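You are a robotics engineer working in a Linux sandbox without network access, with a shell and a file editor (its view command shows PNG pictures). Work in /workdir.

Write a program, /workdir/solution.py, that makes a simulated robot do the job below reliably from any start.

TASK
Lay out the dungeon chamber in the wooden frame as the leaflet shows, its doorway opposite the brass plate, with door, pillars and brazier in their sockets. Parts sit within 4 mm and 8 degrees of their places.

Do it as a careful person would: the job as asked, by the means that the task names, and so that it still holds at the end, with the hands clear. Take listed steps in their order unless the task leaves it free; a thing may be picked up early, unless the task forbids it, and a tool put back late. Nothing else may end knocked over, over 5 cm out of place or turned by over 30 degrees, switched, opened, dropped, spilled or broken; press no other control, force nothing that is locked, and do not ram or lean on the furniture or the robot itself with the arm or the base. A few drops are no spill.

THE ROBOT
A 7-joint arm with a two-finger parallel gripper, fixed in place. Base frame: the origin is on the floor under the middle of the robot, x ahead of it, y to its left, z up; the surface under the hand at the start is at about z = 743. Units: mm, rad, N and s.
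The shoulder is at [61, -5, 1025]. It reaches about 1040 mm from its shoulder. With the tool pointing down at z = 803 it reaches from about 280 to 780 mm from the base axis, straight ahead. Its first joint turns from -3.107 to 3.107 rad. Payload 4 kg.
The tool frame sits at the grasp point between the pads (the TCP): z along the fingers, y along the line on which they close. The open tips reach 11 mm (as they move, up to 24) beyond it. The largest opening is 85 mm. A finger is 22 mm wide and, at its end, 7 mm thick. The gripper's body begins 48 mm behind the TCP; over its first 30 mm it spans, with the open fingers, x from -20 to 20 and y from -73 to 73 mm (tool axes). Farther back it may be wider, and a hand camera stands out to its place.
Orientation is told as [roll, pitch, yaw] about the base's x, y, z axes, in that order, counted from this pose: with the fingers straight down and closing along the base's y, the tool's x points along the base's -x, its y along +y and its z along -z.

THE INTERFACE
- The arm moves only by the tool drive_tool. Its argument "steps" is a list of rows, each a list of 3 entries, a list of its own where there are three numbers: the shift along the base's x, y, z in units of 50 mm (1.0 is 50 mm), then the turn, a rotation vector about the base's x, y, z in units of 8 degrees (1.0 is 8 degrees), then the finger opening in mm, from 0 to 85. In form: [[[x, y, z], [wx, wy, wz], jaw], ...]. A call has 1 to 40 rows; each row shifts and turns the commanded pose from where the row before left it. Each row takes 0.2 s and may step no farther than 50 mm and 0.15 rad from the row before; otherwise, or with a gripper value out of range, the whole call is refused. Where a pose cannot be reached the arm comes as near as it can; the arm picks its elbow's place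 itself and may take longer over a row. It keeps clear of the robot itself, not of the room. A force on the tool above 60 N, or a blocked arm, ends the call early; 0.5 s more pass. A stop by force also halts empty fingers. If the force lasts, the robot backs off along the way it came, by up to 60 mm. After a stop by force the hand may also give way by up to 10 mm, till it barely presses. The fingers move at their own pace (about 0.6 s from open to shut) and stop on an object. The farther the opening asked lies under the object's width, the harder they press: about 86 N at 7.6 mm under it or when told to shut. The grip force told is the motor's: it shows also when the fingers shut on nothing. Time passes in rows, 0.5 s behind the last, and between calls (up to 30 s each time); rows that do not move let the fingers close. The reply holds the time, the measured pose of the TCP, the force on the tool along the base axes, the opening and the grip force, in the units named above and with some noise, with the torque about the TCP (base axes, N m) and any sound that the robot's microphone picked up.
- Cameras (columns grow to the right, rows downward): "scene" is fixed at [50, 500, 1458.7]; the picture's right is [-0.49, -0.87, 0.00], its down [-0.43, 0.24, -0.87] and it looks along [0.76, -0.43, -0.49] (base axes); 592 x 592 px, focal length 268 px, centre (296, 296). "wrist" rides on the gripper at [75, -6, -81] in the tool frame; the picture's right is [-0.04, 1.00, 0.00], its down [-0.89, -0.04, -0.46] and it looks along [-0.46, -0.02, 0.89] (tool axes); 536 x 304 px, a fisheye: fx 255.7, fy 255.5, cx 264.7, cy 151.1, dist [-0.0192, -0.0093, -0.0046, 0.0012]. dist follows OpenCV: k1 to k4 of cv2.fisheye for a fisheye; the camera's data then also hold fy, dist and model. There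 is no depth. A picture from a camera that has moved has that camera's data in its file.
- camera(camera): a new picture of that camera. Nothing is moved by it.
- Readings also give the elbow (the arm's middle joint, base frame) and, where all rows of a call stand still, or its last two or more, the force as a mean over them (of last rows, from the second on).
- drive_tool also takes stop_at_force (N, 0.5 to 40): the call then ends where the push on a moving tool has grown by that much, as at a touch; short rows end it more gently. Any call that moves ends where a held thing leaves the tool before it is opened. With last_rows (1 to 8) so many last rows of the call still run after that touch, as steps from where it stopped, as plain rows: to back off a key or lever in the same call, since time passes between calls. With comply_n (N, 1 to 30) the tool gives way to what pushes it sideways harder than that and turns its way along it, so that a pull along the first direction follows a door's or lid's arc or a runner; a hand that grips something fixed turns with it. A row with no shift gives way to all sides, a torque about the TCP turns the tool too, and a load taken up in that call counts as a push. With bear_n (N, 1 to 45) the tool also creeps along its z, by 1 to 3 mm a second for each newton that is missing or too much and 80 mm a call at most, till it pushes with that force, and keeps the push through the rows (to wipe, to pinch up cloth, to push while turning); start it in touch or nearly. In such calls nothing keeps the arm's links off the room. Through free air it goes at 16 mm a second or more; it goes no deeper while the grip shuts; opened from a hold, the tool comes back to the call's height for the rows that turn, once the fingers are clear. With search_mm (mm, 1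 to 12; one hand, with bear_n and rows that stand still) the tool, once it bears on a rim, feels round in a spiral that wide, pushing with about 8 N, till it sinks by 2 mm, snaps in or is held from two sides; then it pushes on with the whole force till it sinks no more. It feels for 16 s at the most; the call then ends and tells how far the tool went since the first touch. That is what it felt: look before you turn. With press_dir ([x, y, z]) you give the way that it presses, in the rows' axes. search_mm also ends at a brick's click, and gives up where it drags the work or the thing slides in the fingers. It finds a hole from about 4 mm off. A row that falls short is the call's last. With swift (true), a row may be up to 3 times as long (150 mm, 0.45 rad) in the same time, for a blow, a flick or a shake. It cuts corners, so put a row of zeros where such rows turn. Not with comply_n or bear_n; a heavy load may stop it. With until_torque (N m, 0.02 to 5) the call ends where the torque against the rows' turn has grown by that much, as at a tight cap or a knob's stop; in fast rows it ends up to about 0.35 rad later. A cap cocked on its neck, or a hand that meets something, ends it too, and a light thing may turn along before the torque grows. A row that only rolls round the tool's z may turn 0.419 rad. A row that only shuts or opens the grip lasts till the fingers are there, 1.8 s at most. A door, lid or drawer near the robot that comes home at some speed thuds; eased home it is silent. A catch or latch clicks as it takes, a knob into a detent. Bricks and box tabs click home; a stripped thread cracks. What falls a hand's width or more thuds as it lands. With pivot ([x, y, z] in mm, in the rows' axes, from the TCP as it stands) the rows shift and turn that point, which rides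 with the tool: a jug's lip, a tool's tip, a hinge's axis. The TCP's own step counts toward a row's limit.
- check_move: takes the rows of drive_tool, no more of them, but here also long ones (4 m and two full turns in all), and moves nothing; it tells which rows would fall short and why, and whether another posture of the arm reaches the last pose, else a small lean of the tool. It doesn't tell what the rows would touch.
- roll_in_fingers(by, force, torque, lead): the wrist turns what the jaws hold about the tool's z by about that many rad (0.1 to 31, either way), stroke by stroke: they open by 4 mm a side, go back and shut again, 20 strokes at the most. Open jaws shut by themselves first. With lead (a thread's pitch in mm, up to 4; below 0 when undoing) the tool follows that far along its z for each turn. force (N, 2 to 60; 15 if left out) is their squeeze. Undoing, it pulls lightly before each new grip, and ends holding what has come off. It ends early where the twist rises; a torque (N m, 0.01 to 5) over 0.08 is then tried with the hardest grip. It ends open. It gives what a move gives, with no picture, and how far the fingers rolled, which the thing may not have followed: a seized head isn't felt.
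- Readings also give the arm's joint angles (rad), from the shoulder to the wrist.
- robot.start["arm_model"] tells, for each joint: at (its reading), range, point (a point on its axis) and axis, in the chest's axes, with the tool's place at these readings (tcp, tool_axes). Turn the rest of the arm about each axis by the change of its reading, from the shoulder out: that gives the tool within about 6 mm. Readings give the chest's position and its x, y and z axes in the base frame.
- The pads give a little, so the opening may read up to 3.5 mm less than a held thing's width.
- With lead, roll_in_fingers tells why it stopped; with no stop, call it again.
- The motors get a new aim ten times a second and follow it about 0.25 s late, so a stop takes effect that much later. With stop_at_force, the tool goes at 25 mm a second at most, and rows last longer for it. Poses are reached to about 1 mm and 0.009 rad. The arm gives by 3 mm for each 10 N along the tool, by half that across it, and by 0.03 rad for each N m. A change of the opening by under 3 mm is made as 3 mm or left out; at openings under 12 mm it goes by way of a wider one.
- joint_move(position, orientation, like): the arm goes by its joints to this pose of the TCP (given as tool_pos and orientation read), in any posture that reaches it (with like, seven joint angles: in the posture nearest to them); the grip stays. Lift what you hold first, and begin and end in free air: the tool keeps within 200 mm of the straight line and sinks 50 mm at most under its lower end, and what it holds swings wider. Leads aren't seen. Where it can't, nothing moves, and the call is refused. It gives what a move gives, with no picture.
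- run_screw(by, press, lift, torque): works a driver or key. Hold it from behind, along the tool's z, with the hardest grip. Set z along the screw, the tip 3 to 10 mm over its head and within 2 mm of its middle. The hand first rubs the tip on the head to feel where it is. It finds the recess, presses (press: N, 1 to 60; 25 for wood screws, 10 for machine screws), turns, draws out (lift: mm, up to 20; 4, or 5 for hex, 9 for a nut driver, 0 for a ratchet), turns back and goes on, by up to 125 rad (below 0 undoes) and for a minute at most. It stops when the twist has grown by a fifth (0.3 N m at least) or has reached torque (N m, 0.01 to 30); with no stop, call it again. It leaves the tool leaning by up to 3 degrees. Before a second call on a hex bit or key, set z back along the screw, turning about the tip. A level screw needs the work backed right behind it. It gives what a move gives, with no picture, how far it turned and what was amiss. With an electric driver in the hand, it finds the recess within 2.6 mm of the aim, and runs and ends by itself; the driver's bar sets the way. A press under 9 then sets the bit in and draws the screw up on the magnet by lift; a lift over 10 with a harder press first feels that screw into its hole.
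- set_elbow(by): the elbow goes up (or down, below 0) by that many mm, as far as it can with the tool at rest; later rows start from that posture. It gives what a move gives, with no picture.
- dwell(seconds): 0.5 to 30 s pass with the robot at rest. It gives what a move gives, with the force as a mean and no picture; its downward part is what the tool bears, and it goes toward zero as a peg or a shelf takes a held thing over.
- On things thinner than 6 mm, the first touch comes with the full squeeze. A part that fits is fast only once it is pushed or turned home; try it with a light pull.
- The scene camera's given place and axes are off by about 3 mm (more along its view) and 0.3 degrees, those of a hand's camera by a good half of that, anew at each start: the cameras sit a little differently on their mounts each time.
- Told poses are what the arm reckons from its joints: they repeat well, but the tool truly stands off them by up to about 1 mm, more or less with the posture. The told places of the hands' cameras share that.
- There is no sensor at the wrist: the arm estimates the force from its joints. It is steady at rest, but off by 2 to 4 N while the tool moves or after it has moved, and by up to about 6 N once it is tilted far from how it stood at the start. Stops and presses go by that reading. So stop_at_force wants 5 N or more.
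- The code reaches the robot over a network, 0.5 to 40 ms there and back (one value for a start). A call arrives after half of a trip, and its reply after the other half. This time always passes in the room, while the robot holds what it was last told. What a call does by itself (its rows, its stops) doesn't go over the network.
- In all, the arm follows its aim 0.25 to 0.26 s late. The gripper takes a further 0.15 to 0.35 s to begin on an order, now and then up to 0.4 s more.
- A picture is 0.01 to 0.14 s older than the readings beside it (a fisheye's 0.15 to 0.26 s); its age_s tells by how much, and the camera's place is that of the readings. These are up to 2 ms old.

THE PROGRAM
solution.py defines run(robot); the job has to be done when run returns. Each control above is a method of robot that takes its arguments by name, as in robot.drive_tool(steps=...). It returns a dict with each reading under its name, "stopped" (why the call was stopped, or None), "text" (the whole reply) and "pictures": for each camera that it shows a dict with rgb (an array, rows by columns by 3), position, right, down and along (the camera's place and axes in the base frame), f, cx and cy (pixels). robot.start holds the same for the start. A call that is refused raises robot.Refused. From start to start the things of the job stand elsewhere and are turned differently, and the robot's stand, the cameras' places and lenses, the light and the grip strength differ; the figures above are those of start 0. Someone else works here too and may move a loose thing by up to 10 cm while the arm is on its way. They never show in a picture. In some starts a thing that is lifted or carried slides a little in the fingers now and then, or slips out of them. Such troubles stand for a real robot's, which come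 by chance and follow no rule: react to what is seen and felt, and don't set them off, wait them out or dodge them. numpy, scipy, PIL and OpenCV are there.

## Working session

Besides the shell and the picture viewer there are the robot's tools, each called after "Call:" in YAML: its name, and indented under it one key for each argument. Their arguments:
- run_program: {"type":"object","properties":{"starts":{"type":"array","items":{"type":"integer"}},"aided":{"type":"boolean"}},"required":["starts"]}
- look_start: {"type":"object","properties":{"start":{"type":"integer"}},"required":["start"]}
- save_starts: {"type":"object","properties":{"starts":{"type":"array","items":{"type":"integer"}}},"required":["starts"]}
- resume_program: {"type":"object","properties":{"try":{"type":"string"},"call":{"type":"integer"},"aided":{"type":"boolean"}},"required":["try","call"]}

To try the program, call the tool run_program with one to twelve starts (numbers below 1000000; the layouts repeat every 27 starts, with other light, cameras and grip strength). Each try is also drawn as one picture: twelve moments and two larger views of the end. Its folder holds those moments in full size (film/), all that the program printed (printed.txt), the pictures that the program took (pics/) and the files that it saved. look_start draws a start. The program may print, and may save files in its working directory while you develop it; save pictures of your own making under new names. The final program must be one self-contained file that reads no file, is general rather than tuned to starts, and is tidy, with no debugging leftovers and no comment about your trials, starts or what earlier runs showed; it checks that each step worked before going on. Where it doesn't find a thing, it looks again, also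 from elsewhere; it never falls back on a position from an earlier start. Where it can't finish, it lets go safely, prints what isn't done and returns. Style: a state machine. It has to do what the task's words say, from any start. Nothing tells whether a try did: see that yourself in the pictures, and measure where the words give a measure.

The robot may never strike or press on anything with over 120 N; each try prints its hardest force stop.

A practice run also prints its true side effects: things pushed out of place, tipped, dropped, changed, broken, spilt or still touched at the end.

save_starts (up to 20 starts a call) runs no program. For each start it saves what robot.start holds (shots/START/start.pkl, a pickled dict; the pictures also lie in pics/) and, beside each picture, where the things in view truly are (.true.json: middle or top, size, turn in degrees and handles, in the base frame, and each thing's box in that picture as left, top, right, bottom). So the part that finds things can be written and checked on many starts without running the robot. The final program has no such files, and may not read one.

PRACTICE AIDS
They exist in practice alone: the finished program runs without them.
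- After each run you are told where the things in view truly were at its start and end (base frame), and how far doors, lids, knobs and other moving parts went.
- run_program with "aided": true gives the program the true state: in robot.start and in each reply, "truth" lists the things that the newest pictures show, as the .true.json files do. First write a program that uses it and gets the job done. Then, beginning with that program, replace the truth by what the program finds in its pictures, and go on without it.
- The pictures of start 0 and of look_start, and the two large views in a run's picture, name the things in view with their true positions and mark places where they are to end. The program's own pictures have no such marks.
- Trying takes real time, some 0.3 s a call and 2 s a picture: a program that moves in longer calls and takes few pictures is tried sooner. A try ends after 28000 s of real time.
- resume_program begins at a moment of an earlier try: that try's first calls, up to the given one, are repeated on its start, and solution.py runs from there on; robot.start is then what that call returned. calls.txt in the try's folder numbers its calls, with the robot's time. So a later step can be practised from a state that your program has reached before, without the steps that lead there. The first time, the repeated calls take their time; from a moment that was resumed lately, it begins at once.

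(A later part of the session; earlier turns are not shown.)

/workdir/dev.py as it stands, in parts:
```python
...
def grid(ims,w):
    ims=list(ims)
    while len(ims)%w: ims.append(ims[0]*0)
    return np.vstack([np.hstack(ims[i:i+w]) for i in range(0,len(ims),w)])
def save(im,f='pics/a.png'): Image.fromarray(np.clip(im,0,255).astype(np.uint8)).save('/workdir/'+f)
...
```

Call:
run_program:
  starts: [12,13,14,15,16,17,18,19,20,21,22,23]

```text
start 12: the program ran to its end; ended at 543 s after 286 calls; force stops 0; side effects: none; picture: runs/038_start12/film.png
truly, at the start (base frame, mm): terrain frame middle [639.0, 209.0, 743.0], turned -101.0 degrees; red banner tile middle [470.0, 308.0, 756.0], turned 38.0 degrees; blue banner tile middle [588.0, -62.0, 756.0], turned -75.0 degrees; doorway tile middle [672.0, 493.0, 756.0], turned 5.0 degrees; dais tile middle [475.0, 491.0, 746.0], turned 43.0 degrees; well tile middle [495.0, 21.0, 756.0], turned 2.0 degrees; stair tile middle [739.0, 18.0, 756.0], turned 133.0 degrees; arched door middle [558.0, 418.0, 762.0], turned 97.0 degrees; stone pillar middle [857.0, -39.0, 761.0], turned -93.0 degrees; stone pillar middle [573.0, 523.0, 761.0], turned -62.0 degrees; brazier middle [712.0, -47.0, 756.0], turned -65.0 degrees
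truly, at the end (base frame, mm): terrain frame middle [639.0, 209.0, 743.0], turned -101.0 degrees; red banner tile middle [678.0, 278.0, 768.0], turned -101.0 degrees; blue banner tile middle [650.0, 131.0, 768.0], turned -101.0 degrees; doorway tile middle [688.0, 199.0, 768.0], turned -101.0 degrees; dais tile middle [640.0, 210.0, 758.0], turned 79.0 degrees; well tile middle [600.0, 267.0, 768.0], turned -101.0 degrees; stair tile middle [582.0, 171.0, 768.0], turned -101.0 degrees; arched door middle [701.0, 197.0, 778.0], turned 79.0 degrees; stone pillar middle [640.0, 145.0, 777.0], turned -101.0 degrees; stone pillar middle [664.0, 268.0, 777.0], turned -11.0 degrees; brazier middle [641.0, 210.0, 788.0], turned -101.0 degrees; leaflet middle [918.0, 325.0, 858.0], turned -78.0 degrees
The chamber is laid out.

start 13: the program ran to its end; ended at 439 s after 246 calls; force stops 0; side effects: none; picture: runs/038_start13/film.png
truly, at the start (base frame, mm): terrain frame middle [661.0, -42.0, 758.0], turned -85.0 degrees; red banner tile middle [590.0, 216.0, 771.0], turned 159.0 degrees; blue banner tile middle [509.0, -176.0, 771.0], turned 91.0 degrees; doorway tile middle [714.0, -237.0, 771.0], turned -96.0 degrees; dais tile middle [673.0, 280.0, 762.0], turned -31.0 degrees; well tile middle [794.0, 154.0, 771.0], turned -7.0 degrees; stair tile middle [526.0, -325.0, 771.0], turned 180.0 degrees; arched door middle [755.0, 318.0, 778.0], turned -83.0 degrees; stone pillar middle [691.0, -314.0, 777.0], turned -114.0 degrees; stone pillar middle [526.0, -419.0, 777.0], turned -66.0 degrees; brazier middle [650.0, 212.0, 771.0], turned -106.0 degrees
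truly, at the end (base frame, mm): terrain frame middle [661.0, -42.0, 758.0], turned -85.0 degrees; red banner tile middle [680.0, 35.0, 783.0], turned -85.0 degrees; blue banner tile middle [692.0, -113.0, 783.0], turned -85.0 degrees; doorway tile middle [711.0, -37.0, 783.0], turned -85.0 degrees; dais tile middle [662.0, -41.0, 774.0], turned -85.0 degrees; well tile middle [607.0, 4.0, 783.0], turned -85.0 degrees; stair tile middle [616.0, -94.0, 783.0], turned -85.0 degrees; arched door middle [724.0, -36.0, 793.0], turned 95.0 degrees; stone pillar middle [679.0, -102.0, 792.0], turned -175.0 degrees; stone pillar middle [669.0, 22.0, 792.0], turned -85.0 degrees; brazier middle [662.0, -41.0, 804.0], turned -86.0 degrees; leaflet middle [920.0, -201.0, 885.0], turned -97.0 degrees
The chamber is laid out.

start 14: the program ran to its end; ended at 484 s after 280 calls; force stops 0; side effects: none; picture: runs/038_start14/film.png
truly, at the start (base frame, mm): terrain frame middle [590.0, 1.0, 746.0], turned -98.0 degrees; red banner tile middle [778.0, 66.0, 760.0], turned -96.0 degrees; blue banner tile middle [725.0, -193.0, 760.0], turned -11.0 degrees; doorway tile middle [535.0, -290.0, 760.0], turned 169.0 degrees; dais tile middle [599.0, 334.0, 750.0], turned 9.0 degrees; well tile middle [553.0, 200.0, 760.0], turned -93.0 degrees; stair tile middle [551.0, -198.0, 760.0], turned -25.0 degrees; arched door middle [674.0, -374.0, 766.0], turned -12.0 degrees; stone pillar middle [704.0, 327.0, 765.0], turned -100.0 degrees; stone pillar middle [757.0, -348.0, 765.0], turned -91.0 degrees; brazier middle [704.0, 204.0, 760.0], turned -137.0 degrees
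truly, at the end (base frame, mm): terrain frame middle [590.0, 1.0, 746.0], turned -98.0 degrees; red banner tile middle [627.0, 74.0, 772.0], turned -98.0 degrees; blue banner tile middle [605.0, -80.0, 772.0], turned -98.0 degrees; doorway tile middle [641.0, -8.0, 772.0], turned -98.0 degrees; dais tile middle [591.0, 0.0, 762.0], turned 82.0 degrees; well tile middle [546.0, 59.0, 772.0], turned -98.0 degrees; stair tile middle [533.0, -43.0, 772.0], turned -98.0 degrees; arched door middle [656.0, -10.0, 783.0], turned -98.0 degrees; stone pillar middle [613.0, 63.0, 782.0], turned -8.0 degrees; stone pillar middle [594.0, -66.0, 782.0], turned -9.0 degrees; brazier middle [591.0, 0.0, 793.0], turned 173.0 degrees; leaflet middle [985.0, 9.0, 880.0], turned -94.0 degrees
The chamber is laid out.

start 15: the program ran to its end; ended at 639 s after 349 calls; force stops 0; side effects: none; picture: runs/038_start15/film.png
truly, at the start (base frame, mm): terrain frame middle [631.0, 76.0, 758.0], turned -85.0 degrees; red banner tile middle [645.0, 254.0, 772.0], turned -84.0 degrees; blue banner tile middle [742.0, -120.0, 772.0], turned -4.0 degrees; doorway tile middle [532.0, -192.0, 772.0], turned -178.0 degrees; dais tile middle [469.0, 451.0, 762.0], turned 30.0 degrees; well tile middle [534.0, -94.0, 772.0], turned -31.0 degrees; stair tile middle [513.0, 280.0, 772.0], turned -89.0 degrees; arched door middle [628.0, -242.0, 779.0], turned 162.0 degrees; stone pillar middle [587.0, 327.0, 778.0], turned -135.0 degrees; stone pillar middle [787.0, 405.0, 778.0], turned -119.0 degrees; brazier middle [651.0, -203.0, 772.0], turned -103.0 degrees
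truly, at the end (base frame, mm): terrain frame middle [631.0, 76.0, 758.0], turned -85.0 degrees; red banner tile middle [651.0, 157.0, 784.0], turned -85.0 degrees; blue banner tile middle [664.0, 0.0, 784.0], turned -85.0 degrees; doorway tile middle [683.0, 80.0, 784.0], turned -85.0 degrees; dais tile middle [631.0, 77.0, 774.0], turned 95.0 degrees; well tile middle [574.0, 124.0, 784.0], turned -85.0 degrees; stair tile middle [583.0, 20.0, 784.0], turned -85.0 degrees; arched door middle [698.0, 81.0, 795.0], turned 95.0 degrees; stone pillar middle [639.0, 143.0, 794.0], turned -85.0 degrees; stone pillar middle [651.0, 11.0, 794.0], turned 5.0 degrees; brazier middle [631.0, 77.0, 806.0], turned -85.0 degrees; leaflet middle [913.0, -11.0, 891.0], turned -94.0 degrees
The chamber is laid out.

start 16: the program ran to its end; ended at 425 s after 242 calls; force stops 0; side effects: none; picture: runs/038_start16/film.png
truly, at the start (base frame, mm): terrain frame middle [585.0, -54.0, 740.0], turned -100.0 degrees; red banner tile middle [761.0, 13.0, 753.0], turned -114.0 degrees; blue banner tile middle [446.0, -318.0, 753.0], turned -129.0 degrees; doorway tile middle [684.0, -215.0, 753.0], turned -139.0 degrees; dais tile middle [613.0, 283.0, 743.0], turned -5.0 degrees; well tile middle [559.0, -220.0, 753.0], turned -17.0 degrees; stair tile middle [562.0, 179.0, 753.0], turned -122.0 degrees; arched door middle [753.0, 135.0, 759.0], turned -92.0 degrees; stone pillar middle [681.0, -374.0, 758.0], turned -125.0 degrees; stone pillar middle [625.0, -355.0, 758.0], turned -117.0 degrees; brazier middle [884.0, 245.0, 753.0], turned -89.0 degrees
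truly, at the end (base frame, mm): terrain frame middle [585.0, -54.0, 740.0], turned -100.0 degrees; red banner tile middle [622.0, 14.0, 764.0], turned -100.0 degrees; blue banner tile middle [597.0, -130.0, 764.0], turned -100.0 degrees; doorway tile middle [633.0, -63.0, 764.0], turned -100.0 degrees; dais tile middle [586.0, -55.0, 755.0], turned 80.0 degrees; well tile middle [545.0, 2.0, 764.0], turned -100.0 degrees; stair tile middle [529.0, -93.0, 764.0], turned -99.0 degrees; arched door middle [647.0, -65.0, 774.0], turned -99.0 degrees; stone pillar middle [587.0, -116.0, 773.0], turned 171.0 degrees; stone pillar middle [608.0, 4.0, 773.0], turned -9.0 degrees; brazier middle [586.0, -55.0, 785.0], turned -100.0 degrees; leaflet middle [978.0, -155.0, 854.0], turned -104.0 degrees
The chamber is laid out.

start 17: the program ran to its end; ended at 469 s after 243 calls; force stops 0; side effects: none; picture: runs/038_start17/film.png
truly, at the start (base frame, mm): terrain frame middle [615.0, 250.0, 759.0], turned -74.0 degrees; red banner tile middle [704.0, 503.0, 773.0], turned -42.0 degrees; blue banner tile middle [525.0, -4.0, 773.0], turned -92.0 degrees; doorway tile middle [816.0, 149.0, 773.0], turned -69.0 degrees; dais tile middle [400.0, 506.0, 763.0], turned -16.0 degrees; well tile middle [624.0, 73.0, 773.0], turned 25.0 degrees; stair tile middle [436.0, 363.0, 773.0], turned -93.0 degrees; arched door middle [744.0, -4.0, 779.0], turned 40.0 degrees; stone pillar middle [679.0, -8.0, 778.0], turned -28.0 degrees; stone pillar middle [579.0, 596.0, 778.0], turned -60.0 degrees; brazier middle [611.0, 436.0, 773.0], turned -124.0 degrees
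truly, at the end (base frame, mm): terrain frame middle [616.0, 250.0, 759.0], turned -74.0 degrees; red banner tile middle [620.0, 332.0, 785.0], turned -74.0 degrees; blue banner tile middle [662.0, 183.0, 785.0], turned -74.0 degrees; doorway tile middle [666.0, 264.0, 785.0], turned -74.0 degrees; dais tile middle [616.0, 251.0, 775.0], turned 106.0 degrees; well tile middle [552.0, 286.0, 785.0], turned -74.0 degrees; stair tile middle [580.0, 188.0, 785.0], turned -74.0 degrees; arched door middle [679.0, 268.0, 796.0], turned 106.0 degrees; stone pillar middle [611.0, 316.0, 795.0], turned 106.0 degrees; stone pillar middle [647.0, 192.0, 795.0], turned 16.0 degrees; brazier middle [617.0, 252.0, 806.0], turned -164.0 degrees; leaflet middle [979.0, 258.0, 891.0], turned -78.0 degrees
The chamber is laid out.

start 18: the program ran to its end; ended at 419 s after 226 calls; force stops 0; side effects: none; picture: runs/038_start18/film.png
truly, at the start (base frame, mm): terrain frame middle [681.0, 78.0, 743.0], turned -93.0 degrees; red banner tile middle [622.0, -193.0, 755.0], turned -9.0 degrees; blue banner tile middle [483.0, -160.0, 755.0], turned -118.0 degrees; doorway tile middle [801.0, 298.0, 755.0], turned -155.0 degrees; dais tile middle [531.0, 339.0, 746.0], turned 20.0 degrees; well tile middle [509.0, 219.0, 755.0], turned 84.0 degrees; stair tile middle [475.0, -63.0, 755.0], turned 147.0 degrees; arched door middle [718.0, 404.0, 761.0], turned -98.0 degrees; stone pillar middle [746.0, -230.0, 760.0], turned -82.0 degrees; stone pillar middle [717.0, -318.0, 760.0], turned -55.0 degrees; brazier middle [676.0, 370.0, 755.0], turned -137.0 degrees
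truly, at the end (base frame, mm): terrain frame middle [681.0, 78.0, 743.0], turned -93.0 degrees; red banner tile middle [708.0, 146.0, 766.0], turned -93.0 degrees; blue banner tile middle [701.0, 7.0, 766.0], turned -93.0 degrees; doorway tile middle [728.0, 75.0, 766.0], turned -93.0 degrees; dais tile middle [682.0, 78.0, 757.0], turned 87.0 degrees; well tile middle [637.0, 127.0, 766.0], turned -93.0 degrees; stair tile middle [633.0, 34.0, 766.0], turned -93.0 degrees; arched door middle [741.0, 74.0, 775.0], turned -93.0 degrees; stone pillar middle [696.0, 136.0, 774.0], turned -3.0 degrees; stone pillar middle [690.0, 18.0, 774.0], turned 87.0 degrees; brazier middle [682.0, 78.0, 785.0], turned 177.0 degrees; leaflet middle [964.0, 11.0, 871.0], turned -84.0 degrees
The chamber is laid out.

start 19: the program ran to its end; ended at 1143 s after 469 calls; force stops 0; side effects: none; picture: runs/038_start19/film.png
truly, at the start (base frame, mm): terrain frame middle [551.0, 102.0, 744.0], turned -87.0 degrees; red banner tile middle [476.0, 334.0, 758.0], turned -9.0 degrees; blue banner tile middle [671.0, 363.0, 758.0], turned -88.0 degrees; doorway tile middle [526.0, -99.0, 758.0], turned 6.0 degrees; dais tile middle [503.0, 499.0, 748.0], turned -39.0 degrees; well tile middle [727.0, -48.0, 758.0], turned -60.0 degrees; stair tile middle [603.0, -181.0, 758.0], turned -141.0 degrees; arched door middle [554.0, -266.0, 765.0], turned 74.0 degrees; stone pillar middle [579.0, 266.0, 764.0], turned -81.0 degrees; stone pillar middle [734.0, 462.0, 764.0], turned -97.0 degrees; brazier middle [704.0, -226.0, 758.0], turned -122.0 degrees
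truly, at the end (base frame, mm): terrain frame middle [551.0, 102.0, 744.0], turned -87.0 degrees; red banner tile middle [574.0, 182.0, 770.0], turned -87.0 degrees; blue banner tile middle [582.0, 26.0, 770.0], turned -87.0 degrees; doorway tile middle [604.0, 105.0, 770.0], turned -87.0 degrees; dais tile middle [552.0, 103.0, 761.0], turned 93.0 degrees; well tile middle [497.0, 152.0, 770.0], turned -87.0 degrees; stair tile middle [503.0, 49.0, 770.0], turned -88.0 degrees; arched door middle [618.0, 106.0, 781.0], turned -86.0 degrees; stone pillar middle [562.0, 168.0, 780.0], turned 3.0 degrees; stone pillar middle [485.0, -118.0, 744.0], turned -98.0 degrees; leaflet middle [908.0, 86.0, 872.0], turned -93.0 degrees
Not done: right pillar, brazier

start 20: the program ran to its end; ended at 482 s after 276 calls; force stops 0; side effects: none; picture: runs/038_start20/film.png
truly, at the start (base frame, mm): terrain frame middle [655.0, -11.0, 754.0], turned -147.0 degrees; red banner tile middle [775.0, 191.0, 766.0], turned -102.0 degrees; blue banner tile middle [487.0, -290.0, 766.0], turned -126.0 degrees; doorway tile middle [659.0, -233.0, 766.0], turned -103.0 degrees; dais tile middle [649.0, 307.0, 757.0], turned -31.0 degrees; well tile middle [534.0, -206.0, 766.0], turned 7.0 degrees; stair tile middle [463.0, 159.0, 766.0], turned -54.0 degrees; arched door middle [608.0, 160.0, 773.0], turned -93.0 degrees; stone pillar middle [609.0, -320.0, 772.0], turned -82.0 degrees; stone pillar middle [661.0, -463.0, 772.0], turned -149.0 degrees; brazier middle [560.0, 160.0, 766.0], turned -145.0 degrees
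truly, at the end (base frame, mm): terrain frame middle [655.0, -11.0, 754.0], turned -147.0 degrees; red banner tile middle [730.0, 8.0, 778.0], turned -147.0 degrees; blue banner tile middle [607.0, -72.0, 778.0], turned -147.0 degrees; doorway tile middle [682.0, -52.0, 778.0], turned -147.0 degrees; dais tile middle [655.0, -12.0, 769.0], turned 33.0 degrees; well tile middle [670.0, 56.0, 778.0], turned -147.0 degrees; stair tile middle [588.0, 4.0, 778.0], turned -147.0 degrees; arched door middle [690.0, -64.0, 788.0], turned -147.0 degrees; stone pillar middle [714.0, 12.0, 787.0], turned -57.0 degrees; stone pillar middle [611.0, -55.0, 787.0], turned -57.0 degrees; brazier middle [655.0, -11.0, 799.0], turned -147.0 degrees; leaflet middle [918.0, -189.0, 886.0], turned -104.0 degrees
The chamber is laid out.

start 21: the program ran to its end; ended at 471 s after 246 calls; force stops 0; side effects: none; picture: runs/038_start21/film.png
truly, at the start (base frame, mm): terrain frame middle [704.0, -32.0, 744.0], turned -107.0 degrees; red banner tile middle [869.0, 136.0, 758.0], turned -105.0 degrees; blue banner tile middle [481.0, -314.0, 758.0], turned -116.0 degrees; doorway tile middle [638.0, -248.0, 758.0], turned -139.0 degrees; dais tile middle [611.0, 334.0, 748.0], turned -46.0 degrees; well tile middle [506.0, -220.0, 758.0], turned -12.0 degrees; stair tile middle [574.0, 175.0, 758.0], turned -84.0 degrees; arched door middle [588.0, -414.0, 764.0], turned 5.0 degrees; stone pillar middle [578.0, -331.0, 763.0], turned -134.0 degrees; stone pillar middle [831.0, 207.0, 763.0], turned -98.0 degrees; brazier middle [708.0, 165.0, 758.0], turned -131.0 degrees; leaflet middle [906.0, -196.0, 871.0], turned -102.0 degrees
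truly, at the end (base frame, mm): terrain frame middle [705.0, -32.0, 744.0], turned -107.0 degrees; red banner tile middle [752.0, 35.0, 770.0], turned -107.0 degrees; blue banner tile middle [708.0, -113.0, 770.0], turned -107.0 degrees; doorway tile middle [755.0, -46.0, 770.0], turned -107.0 degrees; dais tile middle [706.0, -31.0, 760.0], turned 73.0 degrees; well tile middle [671.0, 32.0, 770.0], turned -107.0 degrees; stair tile middle [641.0, -66.0, 770.0], turned -107.0 degrees; arched door middle [769.0, -51.0, 781.0], turned 73.0 degrees; stone pillar middle [700.0, -97.0, 780.0], turned -17.0 degrees; stone pillar middle [736.0, 26.0, 780.0], turned -17.0 degrees; brazier middle [706.0, -31.0, 791.0], turned 162.0 degrees; leaflet middle [906.0, -196.0, 871.0], turned -102.0 degrees
The chamber is laid out.

start 22: the program ran to its end; ended at 453 s after 249 calls; force stops 0; side effects: none; picture: runs/038_start22/film.png
truly, at the start (base frame, mm): terrain frame middle [665.0, -6.0, 752.0], turned -105.0 degrees; red banner tile middle [506.0, -170.0, 766.0], turned 117.0 degrees; blue banner tile middle [580.0, -299.0, 766.0], turned -107.0 degrees; doorway tile middle [629.0, 246.0, 766.0], turned -114.0 degrees; dais tile middle [608.0, 376.0, 756.0], turned -25.0 degrees; well tile middle [784.0, 206.0, 766.0], turned 174.0 degrees; stair tile middle [695.0, -228.0, 766.0], turned -128.0 degrees; arched door middle [795.0, 275.0, 773.0], turned -99.0 degrees; stone pillar middle [662.0, -363.0, 772.0], turned -126.0 degrees; stone pillar middle [459.0, -355.0, 772.0], turned -108.0 degrees; brazier middle [692.0, 226.0, 766.0], turned -105.0 degrees
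truly, at the end (base frame, mm): terrain frame middle [665.0, -6.0, 752.0], turned -105.0 degrees; red banner tile middle [713.0, 64.0, 779.0], turned -105.0 degrees; blue banner tile middle [670.0, -90.0, 779.0], turned -106.0 degrees; doorway tile middle [717.0, -21.0, 779.0], turned -105.0 degrees; dais tile middle [666.0, -6.0, 769.0], turned 75.0 degrees; well tile middle [628.0, 60.0, 779.0], turned -105.0 degrees; stair tile middle [601.0, -42.0, 779.0], turned -106.0 degrees; arched door middle [731.0, -25.0, 790.0], turned -105.0 degrees; stone pillar middle [697.0, 54.0, 789.0], turned -16.0 degrees; stone pillar middle [661.0, -74.0, 789.0], turned -15.0 degrees; brazier middle [667.0, -6.0, 801.0], turned -105.0 degrees; leaflet middle [990.0, 57.0, 877.0], turned -89.0 degrees
The chamber is laid out.

start 23: the program ran to its end; ended at 447 s after 255 calls; force stops 0; side effects: none; picture: runs/038_start23/film.png
truly, at the start (base frame, mm): terrain frame middle [554.0, 240.0, 747.0], turned -109.0 degrees; red banner tile middle [658.0, 474.0, 759.0], turned -87.0 degrees; blue banner tile middle [496.0, 0.0, 759.0], turned -63.0 degrees; doorway tile middle [827.0, 51.0, 759.0], turned -93.0 degrees; dais tile middle [499.0, 575.0, 750.0], turned 40.0 degrees; well tile middle [449.0, 408.0, 759.0], turned 59.0 degrees; stair tile middle [631.0, 10.0, 759.0], turned -168.0 degrees; arched door middle [711.0, -17.0, 765.0], turned 63.0 degrees; stone pillar middle [542.0, 418.0, 764.0], turned -61.0 degrees; stone pillar middle [601.0, -186.0, 764.0], turned -75.0 degrees; brazier middle [590.0, 417.0, 759.0], turned -67.0 degrees
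truly, at the end (base frame, mm): terrain frame middle [491.0, 195.0, 747.0], turned -110.0 degrees; red banner tile middle [538.0, 254.0, 770.0], turned -110.0 degrees; blue banner tile middle [490.0, 121.0, 770.0], turned -110.0 degrees; doorway tile middle [536.0, 179.0, 770.0], turned -110.0 degrees; dais tile middle [492.0, 194.0, 761.0], turned 70.0 degrees; well tile middle [463.0, 255.0, 770.0], turned -110.0 degrees; stair tile middle [432.0, 168.0, 770.0], turned -110.0 degrees; arched door middle [548.0, 175.0, 780.0], turned 71.0 degrees; stone pillar middle [523.0, 247.0, 779.0], turned -20.0 degrees; stone pillar middle [483.0, 135.0, 779.0], turned -19.0 degrees; brazier middle [492.0, 194.0, 790.0], turned -110.0 degrees
The chamber is laid out.
```

```bash
cd /workdir && cp solution.py bak/final_038.py; ls runs/038_start19 runs/038_start19/pics | head -30; ls runs/038_start19/pics | wc -l; sed -n 195,300p runs/038_start19/calls.txt | cut -c1-200
```

```text
runs/038_start19:
calls.txt
film
film.png
pics
printed.txt
solution.py

runs/038_start19/pics:
000_scene.json
000_scene.png
000_wrist.json
000_wrist.png
004_wrist.json
004_wrist.png
006_wrist.json
006_wrist.png
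008_wrist.json
008_wrist.png
011_wrist.json
011_wrist.png
013_wrist.json
013_wrist.png
015_wrist.json
015_wrist.png
018_wrist.json
018_wrist.png
021_wrist.json
021_wrist.png
023_wrist.json
342
195 386.5 s drive_tool
196 386.6 s camera
197 392.8 s drive_tool
198 392.9 s camera
199 396.6 s drive_tool
200 396.6 s camera
201 398.4 s drive_tool
202 400.3 s drive_tool
203 402.6 s drive_tool
204 402.7 s camera
205 406.8 s drive_tool
206 406.9 s camera
207 408.6 s drive_tool
208 409.9 s drive_tool
209 409.9 s camera
210 413.4 s drive_tool
211 413.5 s camera
212 417.6 s drive_tool
213 417.6 s camera
214 418.8 s drive_tool
215 421.7 s drive_tool
216 423.3 s drive_tool
217 424.8 s drive_tool
218 424.8 s camera
219 426.2 s drive_tool
220 427.1 s drive_tool
221 427.1 s camera
222 430.5 s drive_tool
223 430.6 s camera
224 432.4 s drive_tool
225 433.9 s drive_tool
226 435.4 s drive_tool
227 435.4 s camera
228 437.0 s drive_tool
229 440.9 s drive_tool
230 440.9 s camera
231 445.1 s drive_tool
232 445.1 s camera
233 449.3 s drive_tool
234 449.3 s camera
235 463.8 s drive_tool
236 463.8 s camera
237 468.8 s drive_tool
238 468.8 s camera
239 470.4 s drive_tool
240 471.9 s drive_tool
241 477.3 s drive_tool
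242 477.3 s camera
243 481.5 s drive_tool
244 481.5 s camera
245 485.7 s drive_tool
246 485.7 s camera
247 499.4 s drive_tool
248 499.4 s camera
249 504.3 s drive_tool
250 504.4 s camera
251 505.9 s drive_tool
252 507.5 s drive_tool
253 511.8 s drive_tool
254 511.8 s camera
255 516.0 s drive_tool
256 516.0 s camera
257 520.2 s drive_tool
258 520.2 s camera
259 535.0 s drive_tool
260 535.0 s camera
261 539.9 s drive_tool
262 540.0 s camera
263 541.5 s drive_tool
264 543.1 s drive_tool
265 548.0 s drive_tool
266 548.0 s camera
267 552.2 s drive_tool
268 552.2 s camera
269 556.4 s drive_tool
270 556.4 s camera
271 571.0 s drive_tool
272 571.0 s camera
273 576.0 s drive_tool
274 576.0 s camera
275 577.5 s drive_tool
276 579.1 s drive_tool
277 584.4 s drive_tool
278 584.5 s camera
279 588.6 s drive_tool
280 588.6 s camera
281 592.8 s drive_tool
282 592.9 s camera
283 606.7 s drive_tool
284 606.7 s camera
285 611.6 s drive_tool
286 611.7 s camera
287 613.2 s drive_tool
288 614.8 s drive_tool
289 619.1 s drive_tool
290 619.1 s camera
291 623.3 s drive_tool
292 623.3 s camera
293 627.5 s drive_tool
294 627.5 s camera
295 641.8 s drive_tool
296 641.9 s camera
297 646.7 s drive_tool
298 646.8 s camera
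299 648.3 s drive_tool
300 649.8 s drive_tool
```

View /workdir/runs/038_start19/film.png

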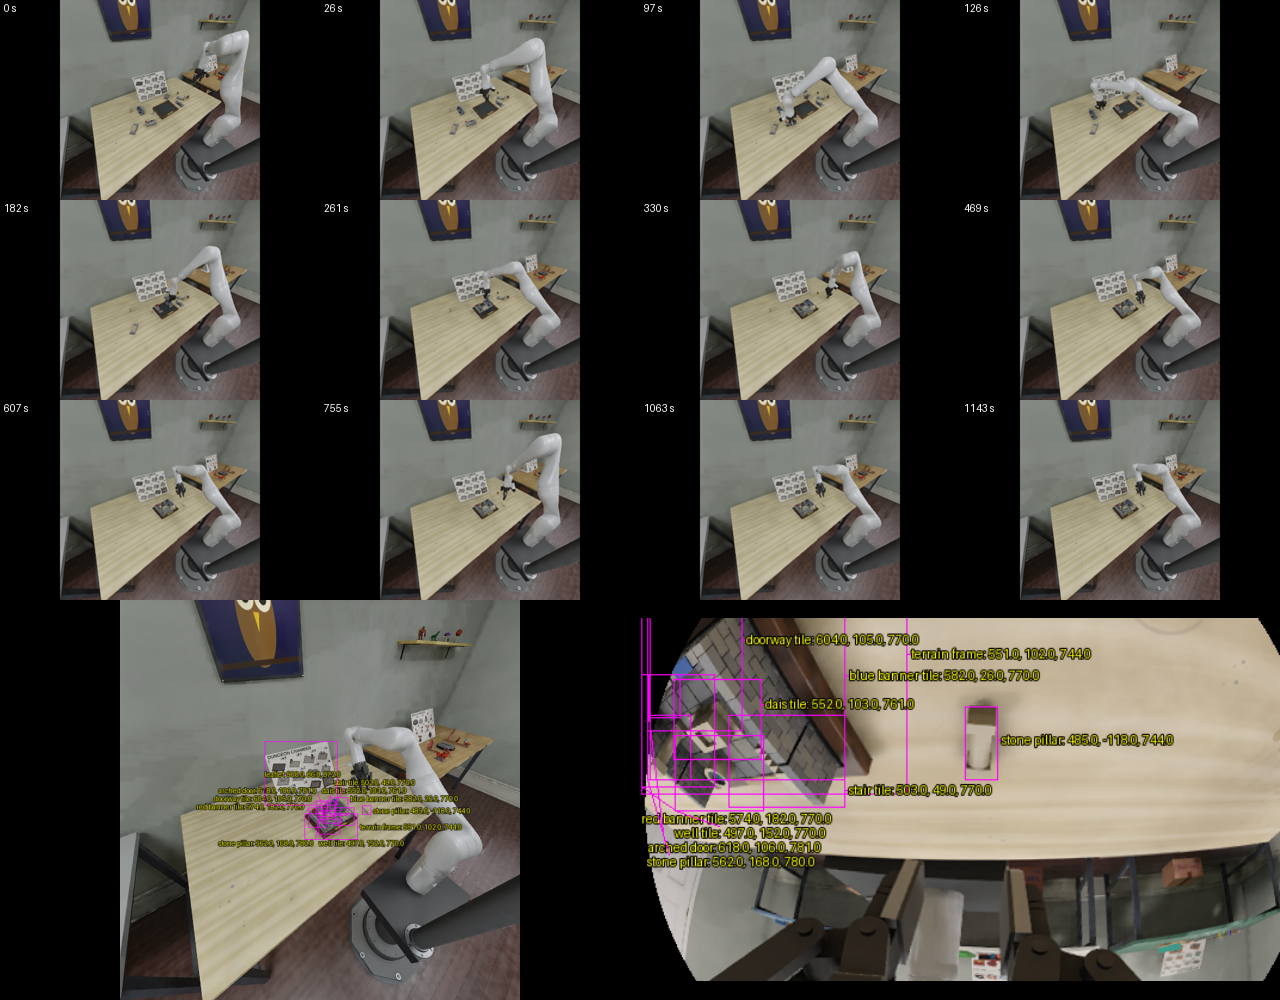

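```bash
cd /workdir && cat dev.py; echo ------; cat devtail.py; echo -----; cat replay.py; echo ----; cat mkres.py
```

```text
import glob,pickle,json,sys,time
from PIL import Image
for f in sorted(glob.glob('/workdir/src/*.py')): exec(compile(open(f).read(),f,'exec'))
KIND={'terrain':'frame','arched':'door','stone':'pillar'}
def kind_of(t): w=t['name'].split()[0]; return KIND.get(w,w)
def true_things(truth,s=None):
    if s is None: s=[t for t in truth if kind_of(t)=='frame'][0]['size'][0]/232
    return [Thing(kind_of(t),SHAPES[kind_of(t)],Pose(turn_z(np.radians(t['yaw'])),t['centre'][:2]+[t['foot_top_z'][0]+FRAME_BOARD*s*(kind_of(t)=='frame')]),s) for t in truth if kind_of(t)!='leaflet']
def grid(ims,w):
    ims=list(ims)
    while len(ims)%w: ims.append(ims[0]*0)
    return np.vstack([np.hstack(ims[i:i+w]) for i in range(0,len(ims),w)])
def save(im,f='pics/a.png'): Image.fromarray(np.clip(im,0,255).astype(np.uint8)).save('/workdir/'+f)
def overlay(v,things,centre=None,half=None,n=390,others=()):
    if centre is None: centre=things[0].middle
    if half is None: half=things[0].radius*1.1
    c=v.project(centre); k=n/(2*half*v.focal[0]/norm(centre-v.pose.p))
    U=np.stack(np.meshgrid(np.arange(n),np.arange(n)),-1); im=v.colours(c+(U-n/2)/k).clip(0,255).astype(np.uint8).copy()
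    for t in things:
        m=EdgeMatch(v,t,[o for o in list(things)+list(others) if o is not t],2)
        for p,a,l,o,w in zip(m.pixels,m.across,m.length,m.offset,m.weight):
            d=a[::-1]*[1,-1]*l*.2
            cv2.line(im,tuple((((p-d-c)*k+n/2)*16).astype(int)),tuple((((p+d-c)*k+n/2)*16).astype(int)),(0,255,0) if abs(o)<.8 and w>0.01 else (255,0,255),1,cv2.LINE_AA,4)
    return im
def load_log(run):
    L=pickle.load(open(f'/workdir/runs/{run}/log.pkl','rb')); V=[]
    for l in L:
        v=View(l['pic'],in_the_way=[Thing('fingers',fingers(round(l['w'])),Pose(*l['pose']),1)] if l['tag']!='scene' else []); v.tag=l['tag']; v.log=l; V.append(v)
    return V
RUNS=['007_start%d'%s for s in (0,1,3,5,6,34,35,9,38,10)]
_recs={}
def snap(run,call):
    """view + believed things at the first picture taken at or after that call"""
    if run not in _recs: _recs.clear(); _recs[run]=pickle.load(open(f'/workdir/runs/{run}/rec.pkl','rb'))[1],pickle.load(open(f'/workdir/runs/{run}/snaps.pkl','rb'))
    C,S=_recs[run]; s=[s for s in S if s['call']>call][0]; r=C[s['call']-1][2]
    v=View(r['pictures']['wrist'],Pose(*S[-1]['mount']),hand(Pose(*s['pose']),s['width'])[:1])
    if S[-1]['cast'] is not None: v.cast=S[-1]['cast']
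    v.truth=r.get('truth'); v.snap=s; v.hand=Pose(*s['pose']); v.things={n:Thing(k,SHAPES[k],Pose(R,p),sc) for n,(k,R,p,sc) in s['things'].items()}
    return v
import re
def calls(run,pat): return [(int(re.search(r'call (\d+)',l).group(1)),re.search(r'\[(.*?)\]',l).group(1)) for l in open(f'/workdir/runs/{run}/trace.txt') if re.match(pat,l)]
def runs(*ns): return [p.split('/')[-2] for n in ns for p in sorted(glob.glob('/workdir/runs/%03d_start*/snaps.pkl'%n))]
def job_at(run,call,name):
    """a Job with the believed scene at the first picture after that call"""
    v=snap(run,call); start=pickle.load(open(f'/workdir/runs/{run}/rec.pkl','rb'))[0]
    j=Job(type('R',(),dict(start=start))); c=j.scene; s=v.snap
    c.mount=Pose(*s['mount']); c.cast,c.table,c.scale,c.seated,c.things=s['cast'],s['table'],s['scale'],list(s['seated']),v.things; j.name=name
    return j,v
------


# ======== DEV ONLY
import pickle, time as _time, traceback
np.set_printoptions(precision=1, suppress=True, linewidth=220)
_L = []
def _log(*a):
    _L.append(' '.join(str(x) for x in a))
class _Rec:
    def __init__(s, r):
        s.r = r; s.start = r.start; s.Refused = r.Refused; s.calls = []; s.truth = r.start.get('truth'); s.clock = 0
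    def __getattr__(s, n):
        def call(**k):
            x = getattr(s.r, n)(**k); s.calls.append((n, k, x)); s.clock = x.get('clock', s.clock)
            if n == 'camera': s.truth = x.get('truth')
            if x.get('stopped') and 'as much as was asked' not in str(x['stopped']) or 'out of reach' in x.get('text', ''): _log('   !! stop', len(s.calls), x['stopped'], 'OUT OF REACH' * ('out of reach' in x['text']))
            return x
        return call
_KIND = {'terrain': 'frame', 'arched': 'door', 'stone': 'pillar'}
def _kind(t): w = t['name'].split()[0]; return _KIND.get(w, w)
def _err(rec, th):
    T = [t for t in rec.truth or [] if _kind(t) == th.kind]
    if not T: return ''
    sh = th.shape; mid = th.to_room([0, 0, (sh.high[2] + (-FRAME_BOARD if th.kind == 'frame' else 0)) / 2])
    t = min(T, key=lambda t: norm(mid - t['centre'])); n = SYMMETRY.get(th.kind, 1)
    return 'err %s yaw %.1f tilt %.0f/%s' % (mid - t['centre'], np.degrees(wrap((th.pose.yaw - np.radians(t['yaw'])) * n) / n), np.degrees(th.pose.tilt), t['tilt'])
_agreement = agreement; _q = []
def agreement(*a, **k):
    q = _agreement(*a, **k); _q.append(q or 0); return q
def _wrap(cls, name, after):
    f = getattr(cls, name)
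    @functools.wraps(f)
    def g(self, *a, **k):
        ctx = after(self, *a, **k); next(ctx); r = f(self, *a, **k)
        try: ctx.send(r)
        except StopIteration: pass
        return r
    setattr(cls, name, g)
def _track(s, name, *a, **k):
    b = s.things.get(name); _q.clear(); r = yield; t = s.things.get(name)
    d = '' if b is None or t is None else 'd %s %s' % (s.arm.pose.R.T @ (t.pose.p - b.pose.p), np.degrees(s.arm.pose.R.T @ turn_vector(t.pose.R @ b.pose.R.T)))
    _log('     see', name, r, 'q%.2f' % max(_q + [0]), d, _err(s.arm.robot, t) if t else '')
def _follow(s, poses, *a, **k):
    r = yield
    if 'stop_at_force' in k or not r: _log('     move', k.get('stop_at_force', ''), r, 'stopped' * s.stopped, 'off', s.pose.p - poses[-1].p, 'F', s.force)
def _jaw(s, o):
    yield
    if abs(s.width - o) > .7: _log('     jaw %.1f -> %.1f' % (o, s.width), s.robot.calls[-1][2]['grip_force'])
_wrap(Scene, 'track', _track); _wrap(Scene, 'find', _track); _wrap(Arm, 'follow', _follow); _wrap(Arm, 'set_jaw', _jaw)
def _state(name):
    def f(s):
        _log('%s [%s] call %d t %.0f cpu %.0f' % (name.upper(), s.name, len(s.robot.calls), s.robot.clock, _time.process_time())); s.count[name] += 1
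        yield
        if name == 'plan' and s.grasp and s.name in s.scene.things:
            _log('     cost %.1f width %.1f' % (s.grasp.cost, s.grasp.width), 'hold', s.grasp.hold.p, 'stopover', s.stopover and s.stopover.p, 'q', s.arm.posture(s.part.pose @ s.grasp.hold), 'tilt %.0f' % np.degrees(s.part.pose.tilt))
        if name == 'find_parts':
            T = s.robot.start.get('truth'); L = s.scene.things.get('leaflet'); _log('     scale %.3f' % s.scene.scale, T and '%.3f' % (T[0]['size'][0] / 232.8 / s.scene.scale), 'mount', s.scene.mount.p, 1000 * turn_vector(s.scene.mount.R), 'leaflet', L and L.middle, L and '%.0f' % np.degrees(L.pose.yaw))
        if name in ('lower', 'press', 'close_up') and s.scene.held: _log('     offset', s.offset(), 'F', s.arm.force, 'misses', *s.misses[-1:])
        if name == 'press' and s.misses and s.height() > 5: s.count['miss'] += 1
    return f
_names = [n for n, f in vars(Job).items() if callable(f)]
for _n in _names[_names.index('straighten'):]: _wrap(Job, _n, _state(_n))
def run(robot):
    for c in ('scene', 'wrist'):
        if c not in robot.start['pictures']: robot.start['pictures'].update(robot.camera(camera=c)['pictures'])
    rec = _Rec(robot); job = Job(rec); job.count = Counter()
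    try: job.run()
    except Exception: _log(traceback.format_exc()); print(traceback.format_exc()[-600:])
    finally:
        print({k: v for k, v in job.count.items() if k in ('approach', 'search', 'search_table', 'search_frame', 'lost', 'put_aside', 'miss', 'blocked', 'make_room') or k in ('survey', 'inspect', 'straighten') and v > 1}, 'cpu %.0f' % _time.process_time()); open('trace.txt', 'w').write('\n'.join(_L) + '\n')
        if not getattr(type(robot), 'replay', False): pickle.dump((rec.start, rec.calls), open('rec.pkl', 'wb')); pickle.dump(_snaps, open('snaps.pkl', 'wb'))
    return job
_snaps = []
def _tf(s, *a, **k):
    g = _track(s, 'frame'); next(g); r = yield
    try: g.send(r)
    except StopIteration: pass
_wrap(Scene, 'track_frame', _tf)
def _look(s):
    b = s.held; _q.clear(); v = yield
    if b: _log('     held q%.2f/%.2f' % ((_q + [0])[0], max(_q + [0])), 'd', s.held.pose(b.pose.inverse().p), np.degrees(turn_vector(s.held.pose.R @ b.pose.R.T)), _err(s.arm.robot, s.load(s.arm.pose)[0]))
    _snaps.append(dict(call=len(s.arm.robot.calls), pose=(s.arm.pose.R, s.arm.pose.p), width=s.arm.width, mount=(s.mount.R, s.mount.p), cast=s.cast, table=s.table, scale=s.scale, seated=list(s.seated),
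                       things={n: (t.kind, t.pose.R.copy(), t.pose.p.copy(), t.scale) for n, t in s.things.items()}))
_wrap(Scene, 'look', _look)
-----
"""replay a recorded run offline with the current code: R=replay('011_start0', upto)"""
from dev import *
exec(compile(open('/workdir/devtail.py').read(),'devtail','exec'))
class End(BaseException): pass
class Fake:
    replay=True
    class Refused(Exception): pass
    def __init__(s,run,upto): s.start,s.calls=pickle.load(open(f'/workdir/runs/{run}/rec.pkl','rb')); s.i=0; s.upto=upto or len(s.calls)
    def __getattr__(s,n):
        def call(**k):
            if s.i>=s.upto or s.calls[s.i][0]!=n: print('replay ends at',s.i,n); raise End()
            s.i+=1; return s.calls[s.i-1][2]
        return call
def replay(run,upto=None):
    rec=_Rec(Fake(run,upto)); job=Job(rec); job.count=Counter()
    try: job.run()
    except End: pass
    return job
----
"""python3 mkres.py RUN PART 'INJECT-dict'  -> builds solution.py that resumes before PART; prints the call number.
INJECT: {part name: [(where, (dx,dy,dz), rotvec), ...]}; where = 'here'|'seat'|(x,y); each entry is used up by one direct carry"""
import sys,os,pickle,re,base64
run,part=sys.argv[1:3]; inject=sys.argv[3] if len(sys.argv)>3 else '{}'
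code='''
_INJECT = %s
_carry = Job.carry
@functools.wraps(_carry)
def _carry2(s):
    if _INJECT.get(s.name) and not s.stopover:
        where, d, rot = _INJECT[s.name].pop(0)
        pose = s.arm.pose if where == 'here' else s.above(0) if where == 'seat' else Pose(s.arm.pose.R, [*where, s.arm.pose.p[2]])
        pose = s.raised(pose.turned(rot, pose.p)); s.travel(pose.shifted(s.frame.pose.R @ d))
        if d[2] < 0: s.arm.move(s.arm.pose.shifted(d[2] * UP), stop_at_force=TOUCH)
        j = s.arm.jaw; s.arm.set_jaw(j + 22); s.arm.set_jaw(j); _log('INJECTED DROP')
        if not s.holds(): return s.lost
    return _carry(s)
Job.carry = _carry2
''' % inject
if run!='-':
    start,C=pickle.load(open(f'runs/{run}/rec.pkl','rb')); S=pickle.load(open(f'runs/{run}/snaps.pkl','rb'))
    call=[int(re.search(r'call (\d+)',l).group(1)) for l in open(f'runs/{run}/trace.txt') if l.startswith(f'PLAN [{part}]')][0]
    s=[s for s in S if s['call']>call][0]; assert C[call-1][0]=='camera'
    st={k:v for k,v in start.items() if k not in('pictures','truth','text')}
    code+='''
import base64
_S, _ST = pickle.loads(base64.b64decode(%r))
_ainit = Arm.__init__
def _ainit2(s, robot):
    real = robot.start; robot.start = _ST; _ainit(s, robot); robot.start = real
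    s._note(robot.dwell(seconds=0.5)); s.aim = s.pose; s.jaw = min(85, s.width)
Arm.__init__ = _ainit2
def survey(s):
    c = s.scene; c.mount = Pose(*_S['mount']); c.cast, c.table, c.scale, c.seated = _S['cast'], _S['table'], _S['scale'], _S['seated']
    c.things = {n: Thing(k, SHAPES[k], Pose(R, p), sc) for n, (k, R, p, sc) in _S['things'].items()}
    return s.next_step
Job.survey = survey
''' % base64.b64encode(pickle.dumps((s,st)))
    print('resume',run,'at call',call)
open('extra.py','w').write(code); os.system('./mk.sh extra.py')
```

```bash
cd /workdir && sed -n 170,196p runs/038_start19/calls.txt | cut -c1-200; grep -v "drive_tool$\|camera$" runs/038_start19/calls.txt | tail -8 | cut -c1-160; cat runs/038_start19/pics/238_wrist.json; python3 - <<'E'
from dev import *
fs=[f for f in sorted(glob.glob('runs/038_start19/pics/*_wrist.png')) if 183<=int(f.split('/')[-1][:3])<=250]
ims=[]
for f in fs:
    im=np.array(Image.open(f).convert('RGB'))[:, 68:468].copy(); cv2.putText(im,f.split('/')[-1][:3],(5,20),0,0.7,(255,0,0),2); ims.append(im)
print(len(ims)); save(grid(ims,5))
E
```

```text
170 345.8 s drive_tool
171 345.8 s camera
172 348.6 s drive_tool
173 351.0 s drive_tool
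174 352.5 s drive_tool
175 353.4 s drive_tool
176 355.2 s drive_tool
177 356.7 s drive_tool
178 356.8 s camera
179 359.9 s drive_tool
180 363.0 s drive_tool
181 363.0 s camera
182 366.4 s drive_tool
183 366.5 s camera
184 368.0 s drive_tool
185 370.0 s drive_tool
186 373.1 s drive_tool
187 373.1 s camera
188 377.3 s drive_tool
189 377.3 s camera
190 379.4 s drive_tool
191 381.0 s drive_tool
192 382.5 s drive_tool
193 383.5 s drive_tool
194 385.0 s drive_tool
195 386.5 s drive_tool
196 386.6 s camera
19cat: runs/038_start19/pics/238_wrist.json: No such file or directory
```

View /workdir/pics/a.png

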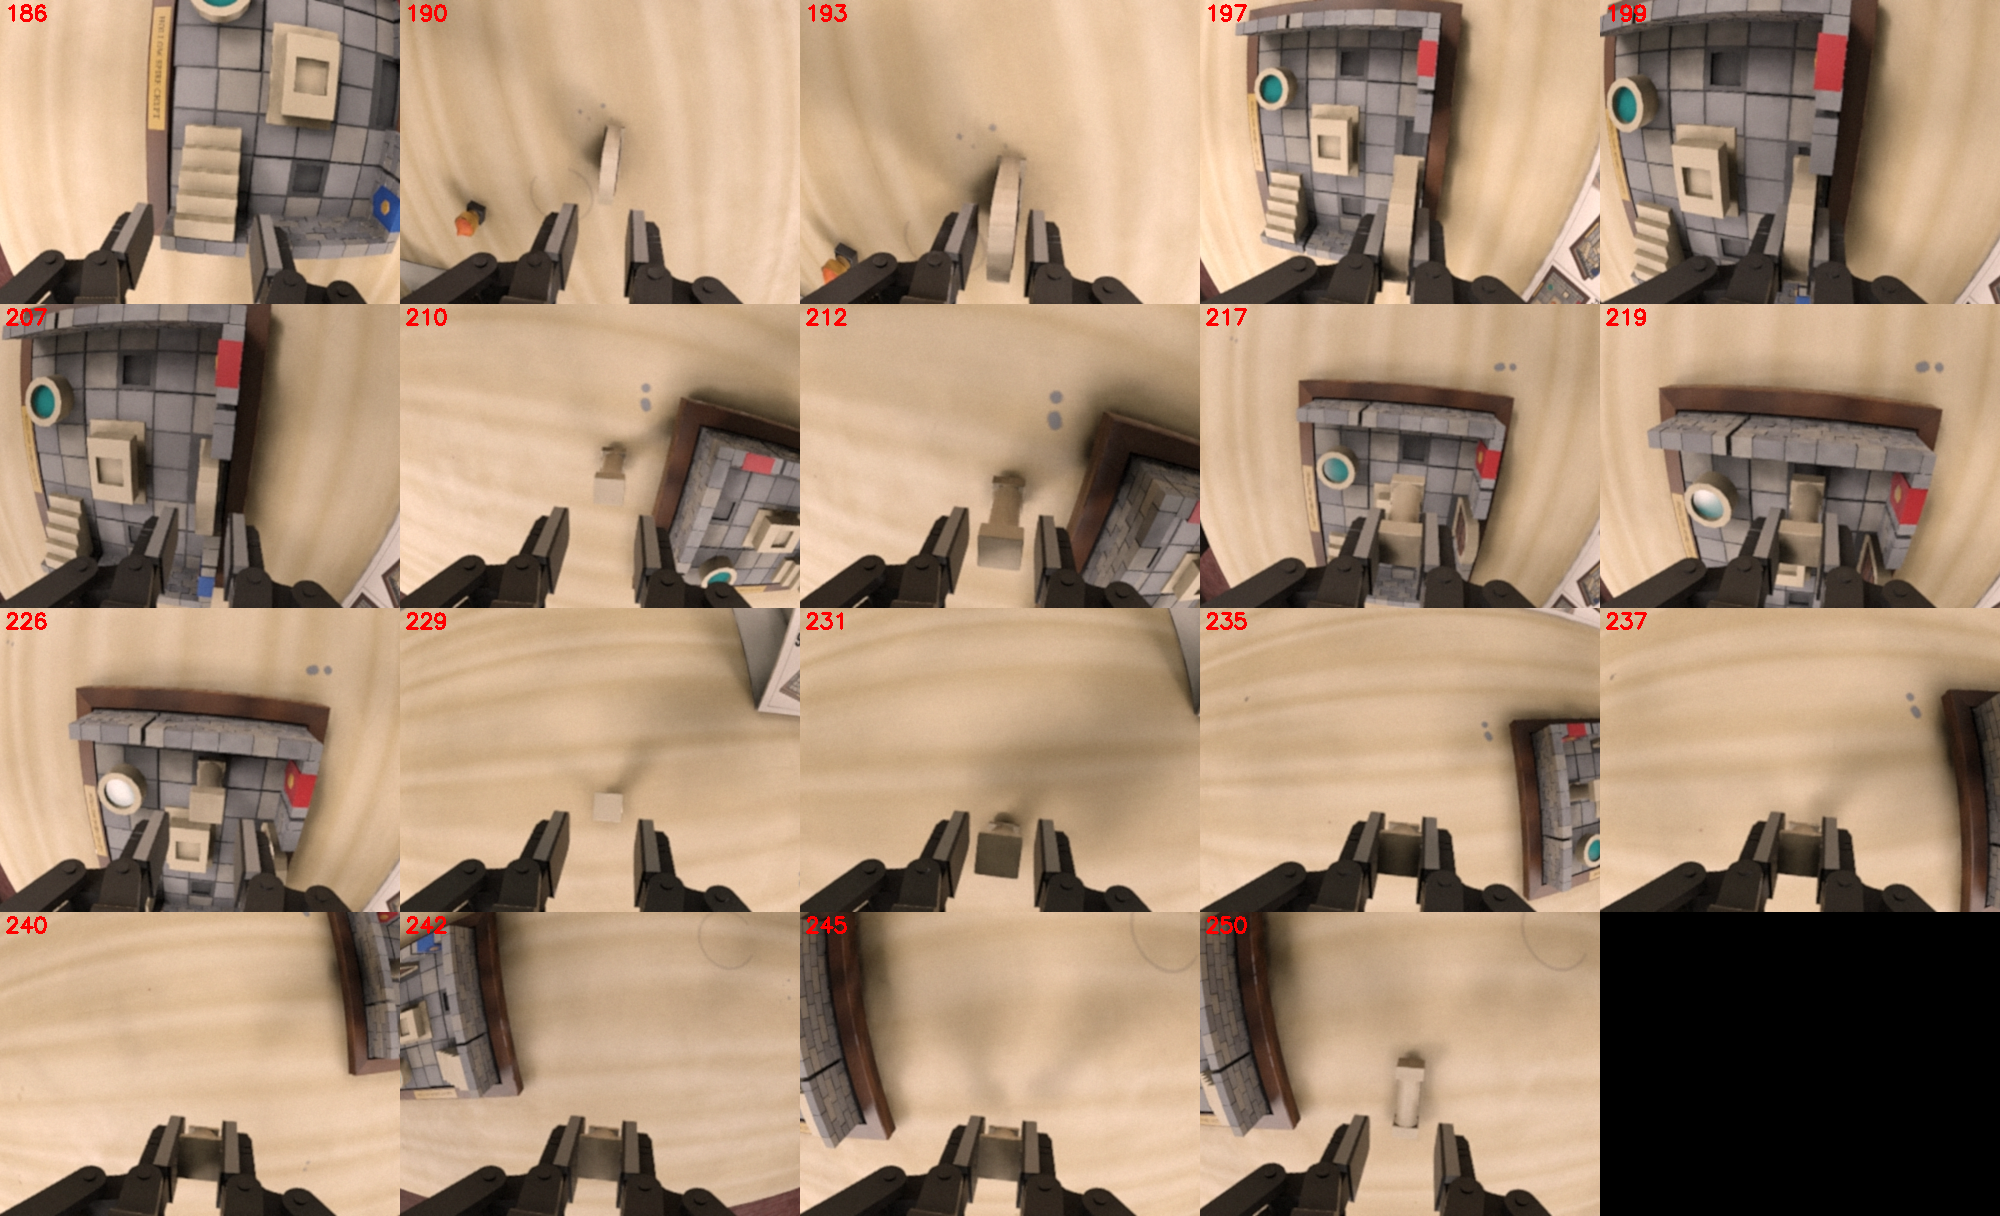

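```bash
cd /workdir && cat runs/038_start19/pics/237_wrist.json; python3 - <<'E'
from dev import *
fs=[f for f in sorted(glob.glob('runs/038_start19/pics/*_wrist.png')) if 250<=int(f.split('/')[-1][:3])][:20]
ims=[]
for f in fs:
    im=np.array(Image.open(f).convert('RGB'))[:, 68:468].copy(); cv2.putText(im,f.split('/')[-1][:3],(5,20),0,0.7,(255,0,0),2); ims.append(im)
print(len(ims)); save(grid(ims,5))
E
```

```text
{"position": [561.4, 333.4, 917.5], "right": [-0.0461, -0.9989, 0.0039], "down": [-0.9887, 0.0451, -0.1428], "along": [0.1424, -0.0105, -0.9898], "f": 262.9, "cx": 284.1, "cy": 155.1, "fy": 262.6, "dist": [-0.0296, -0.003, -0.0044, 0.0008], "model": "fisheye", "age_s": 0.188}20
```

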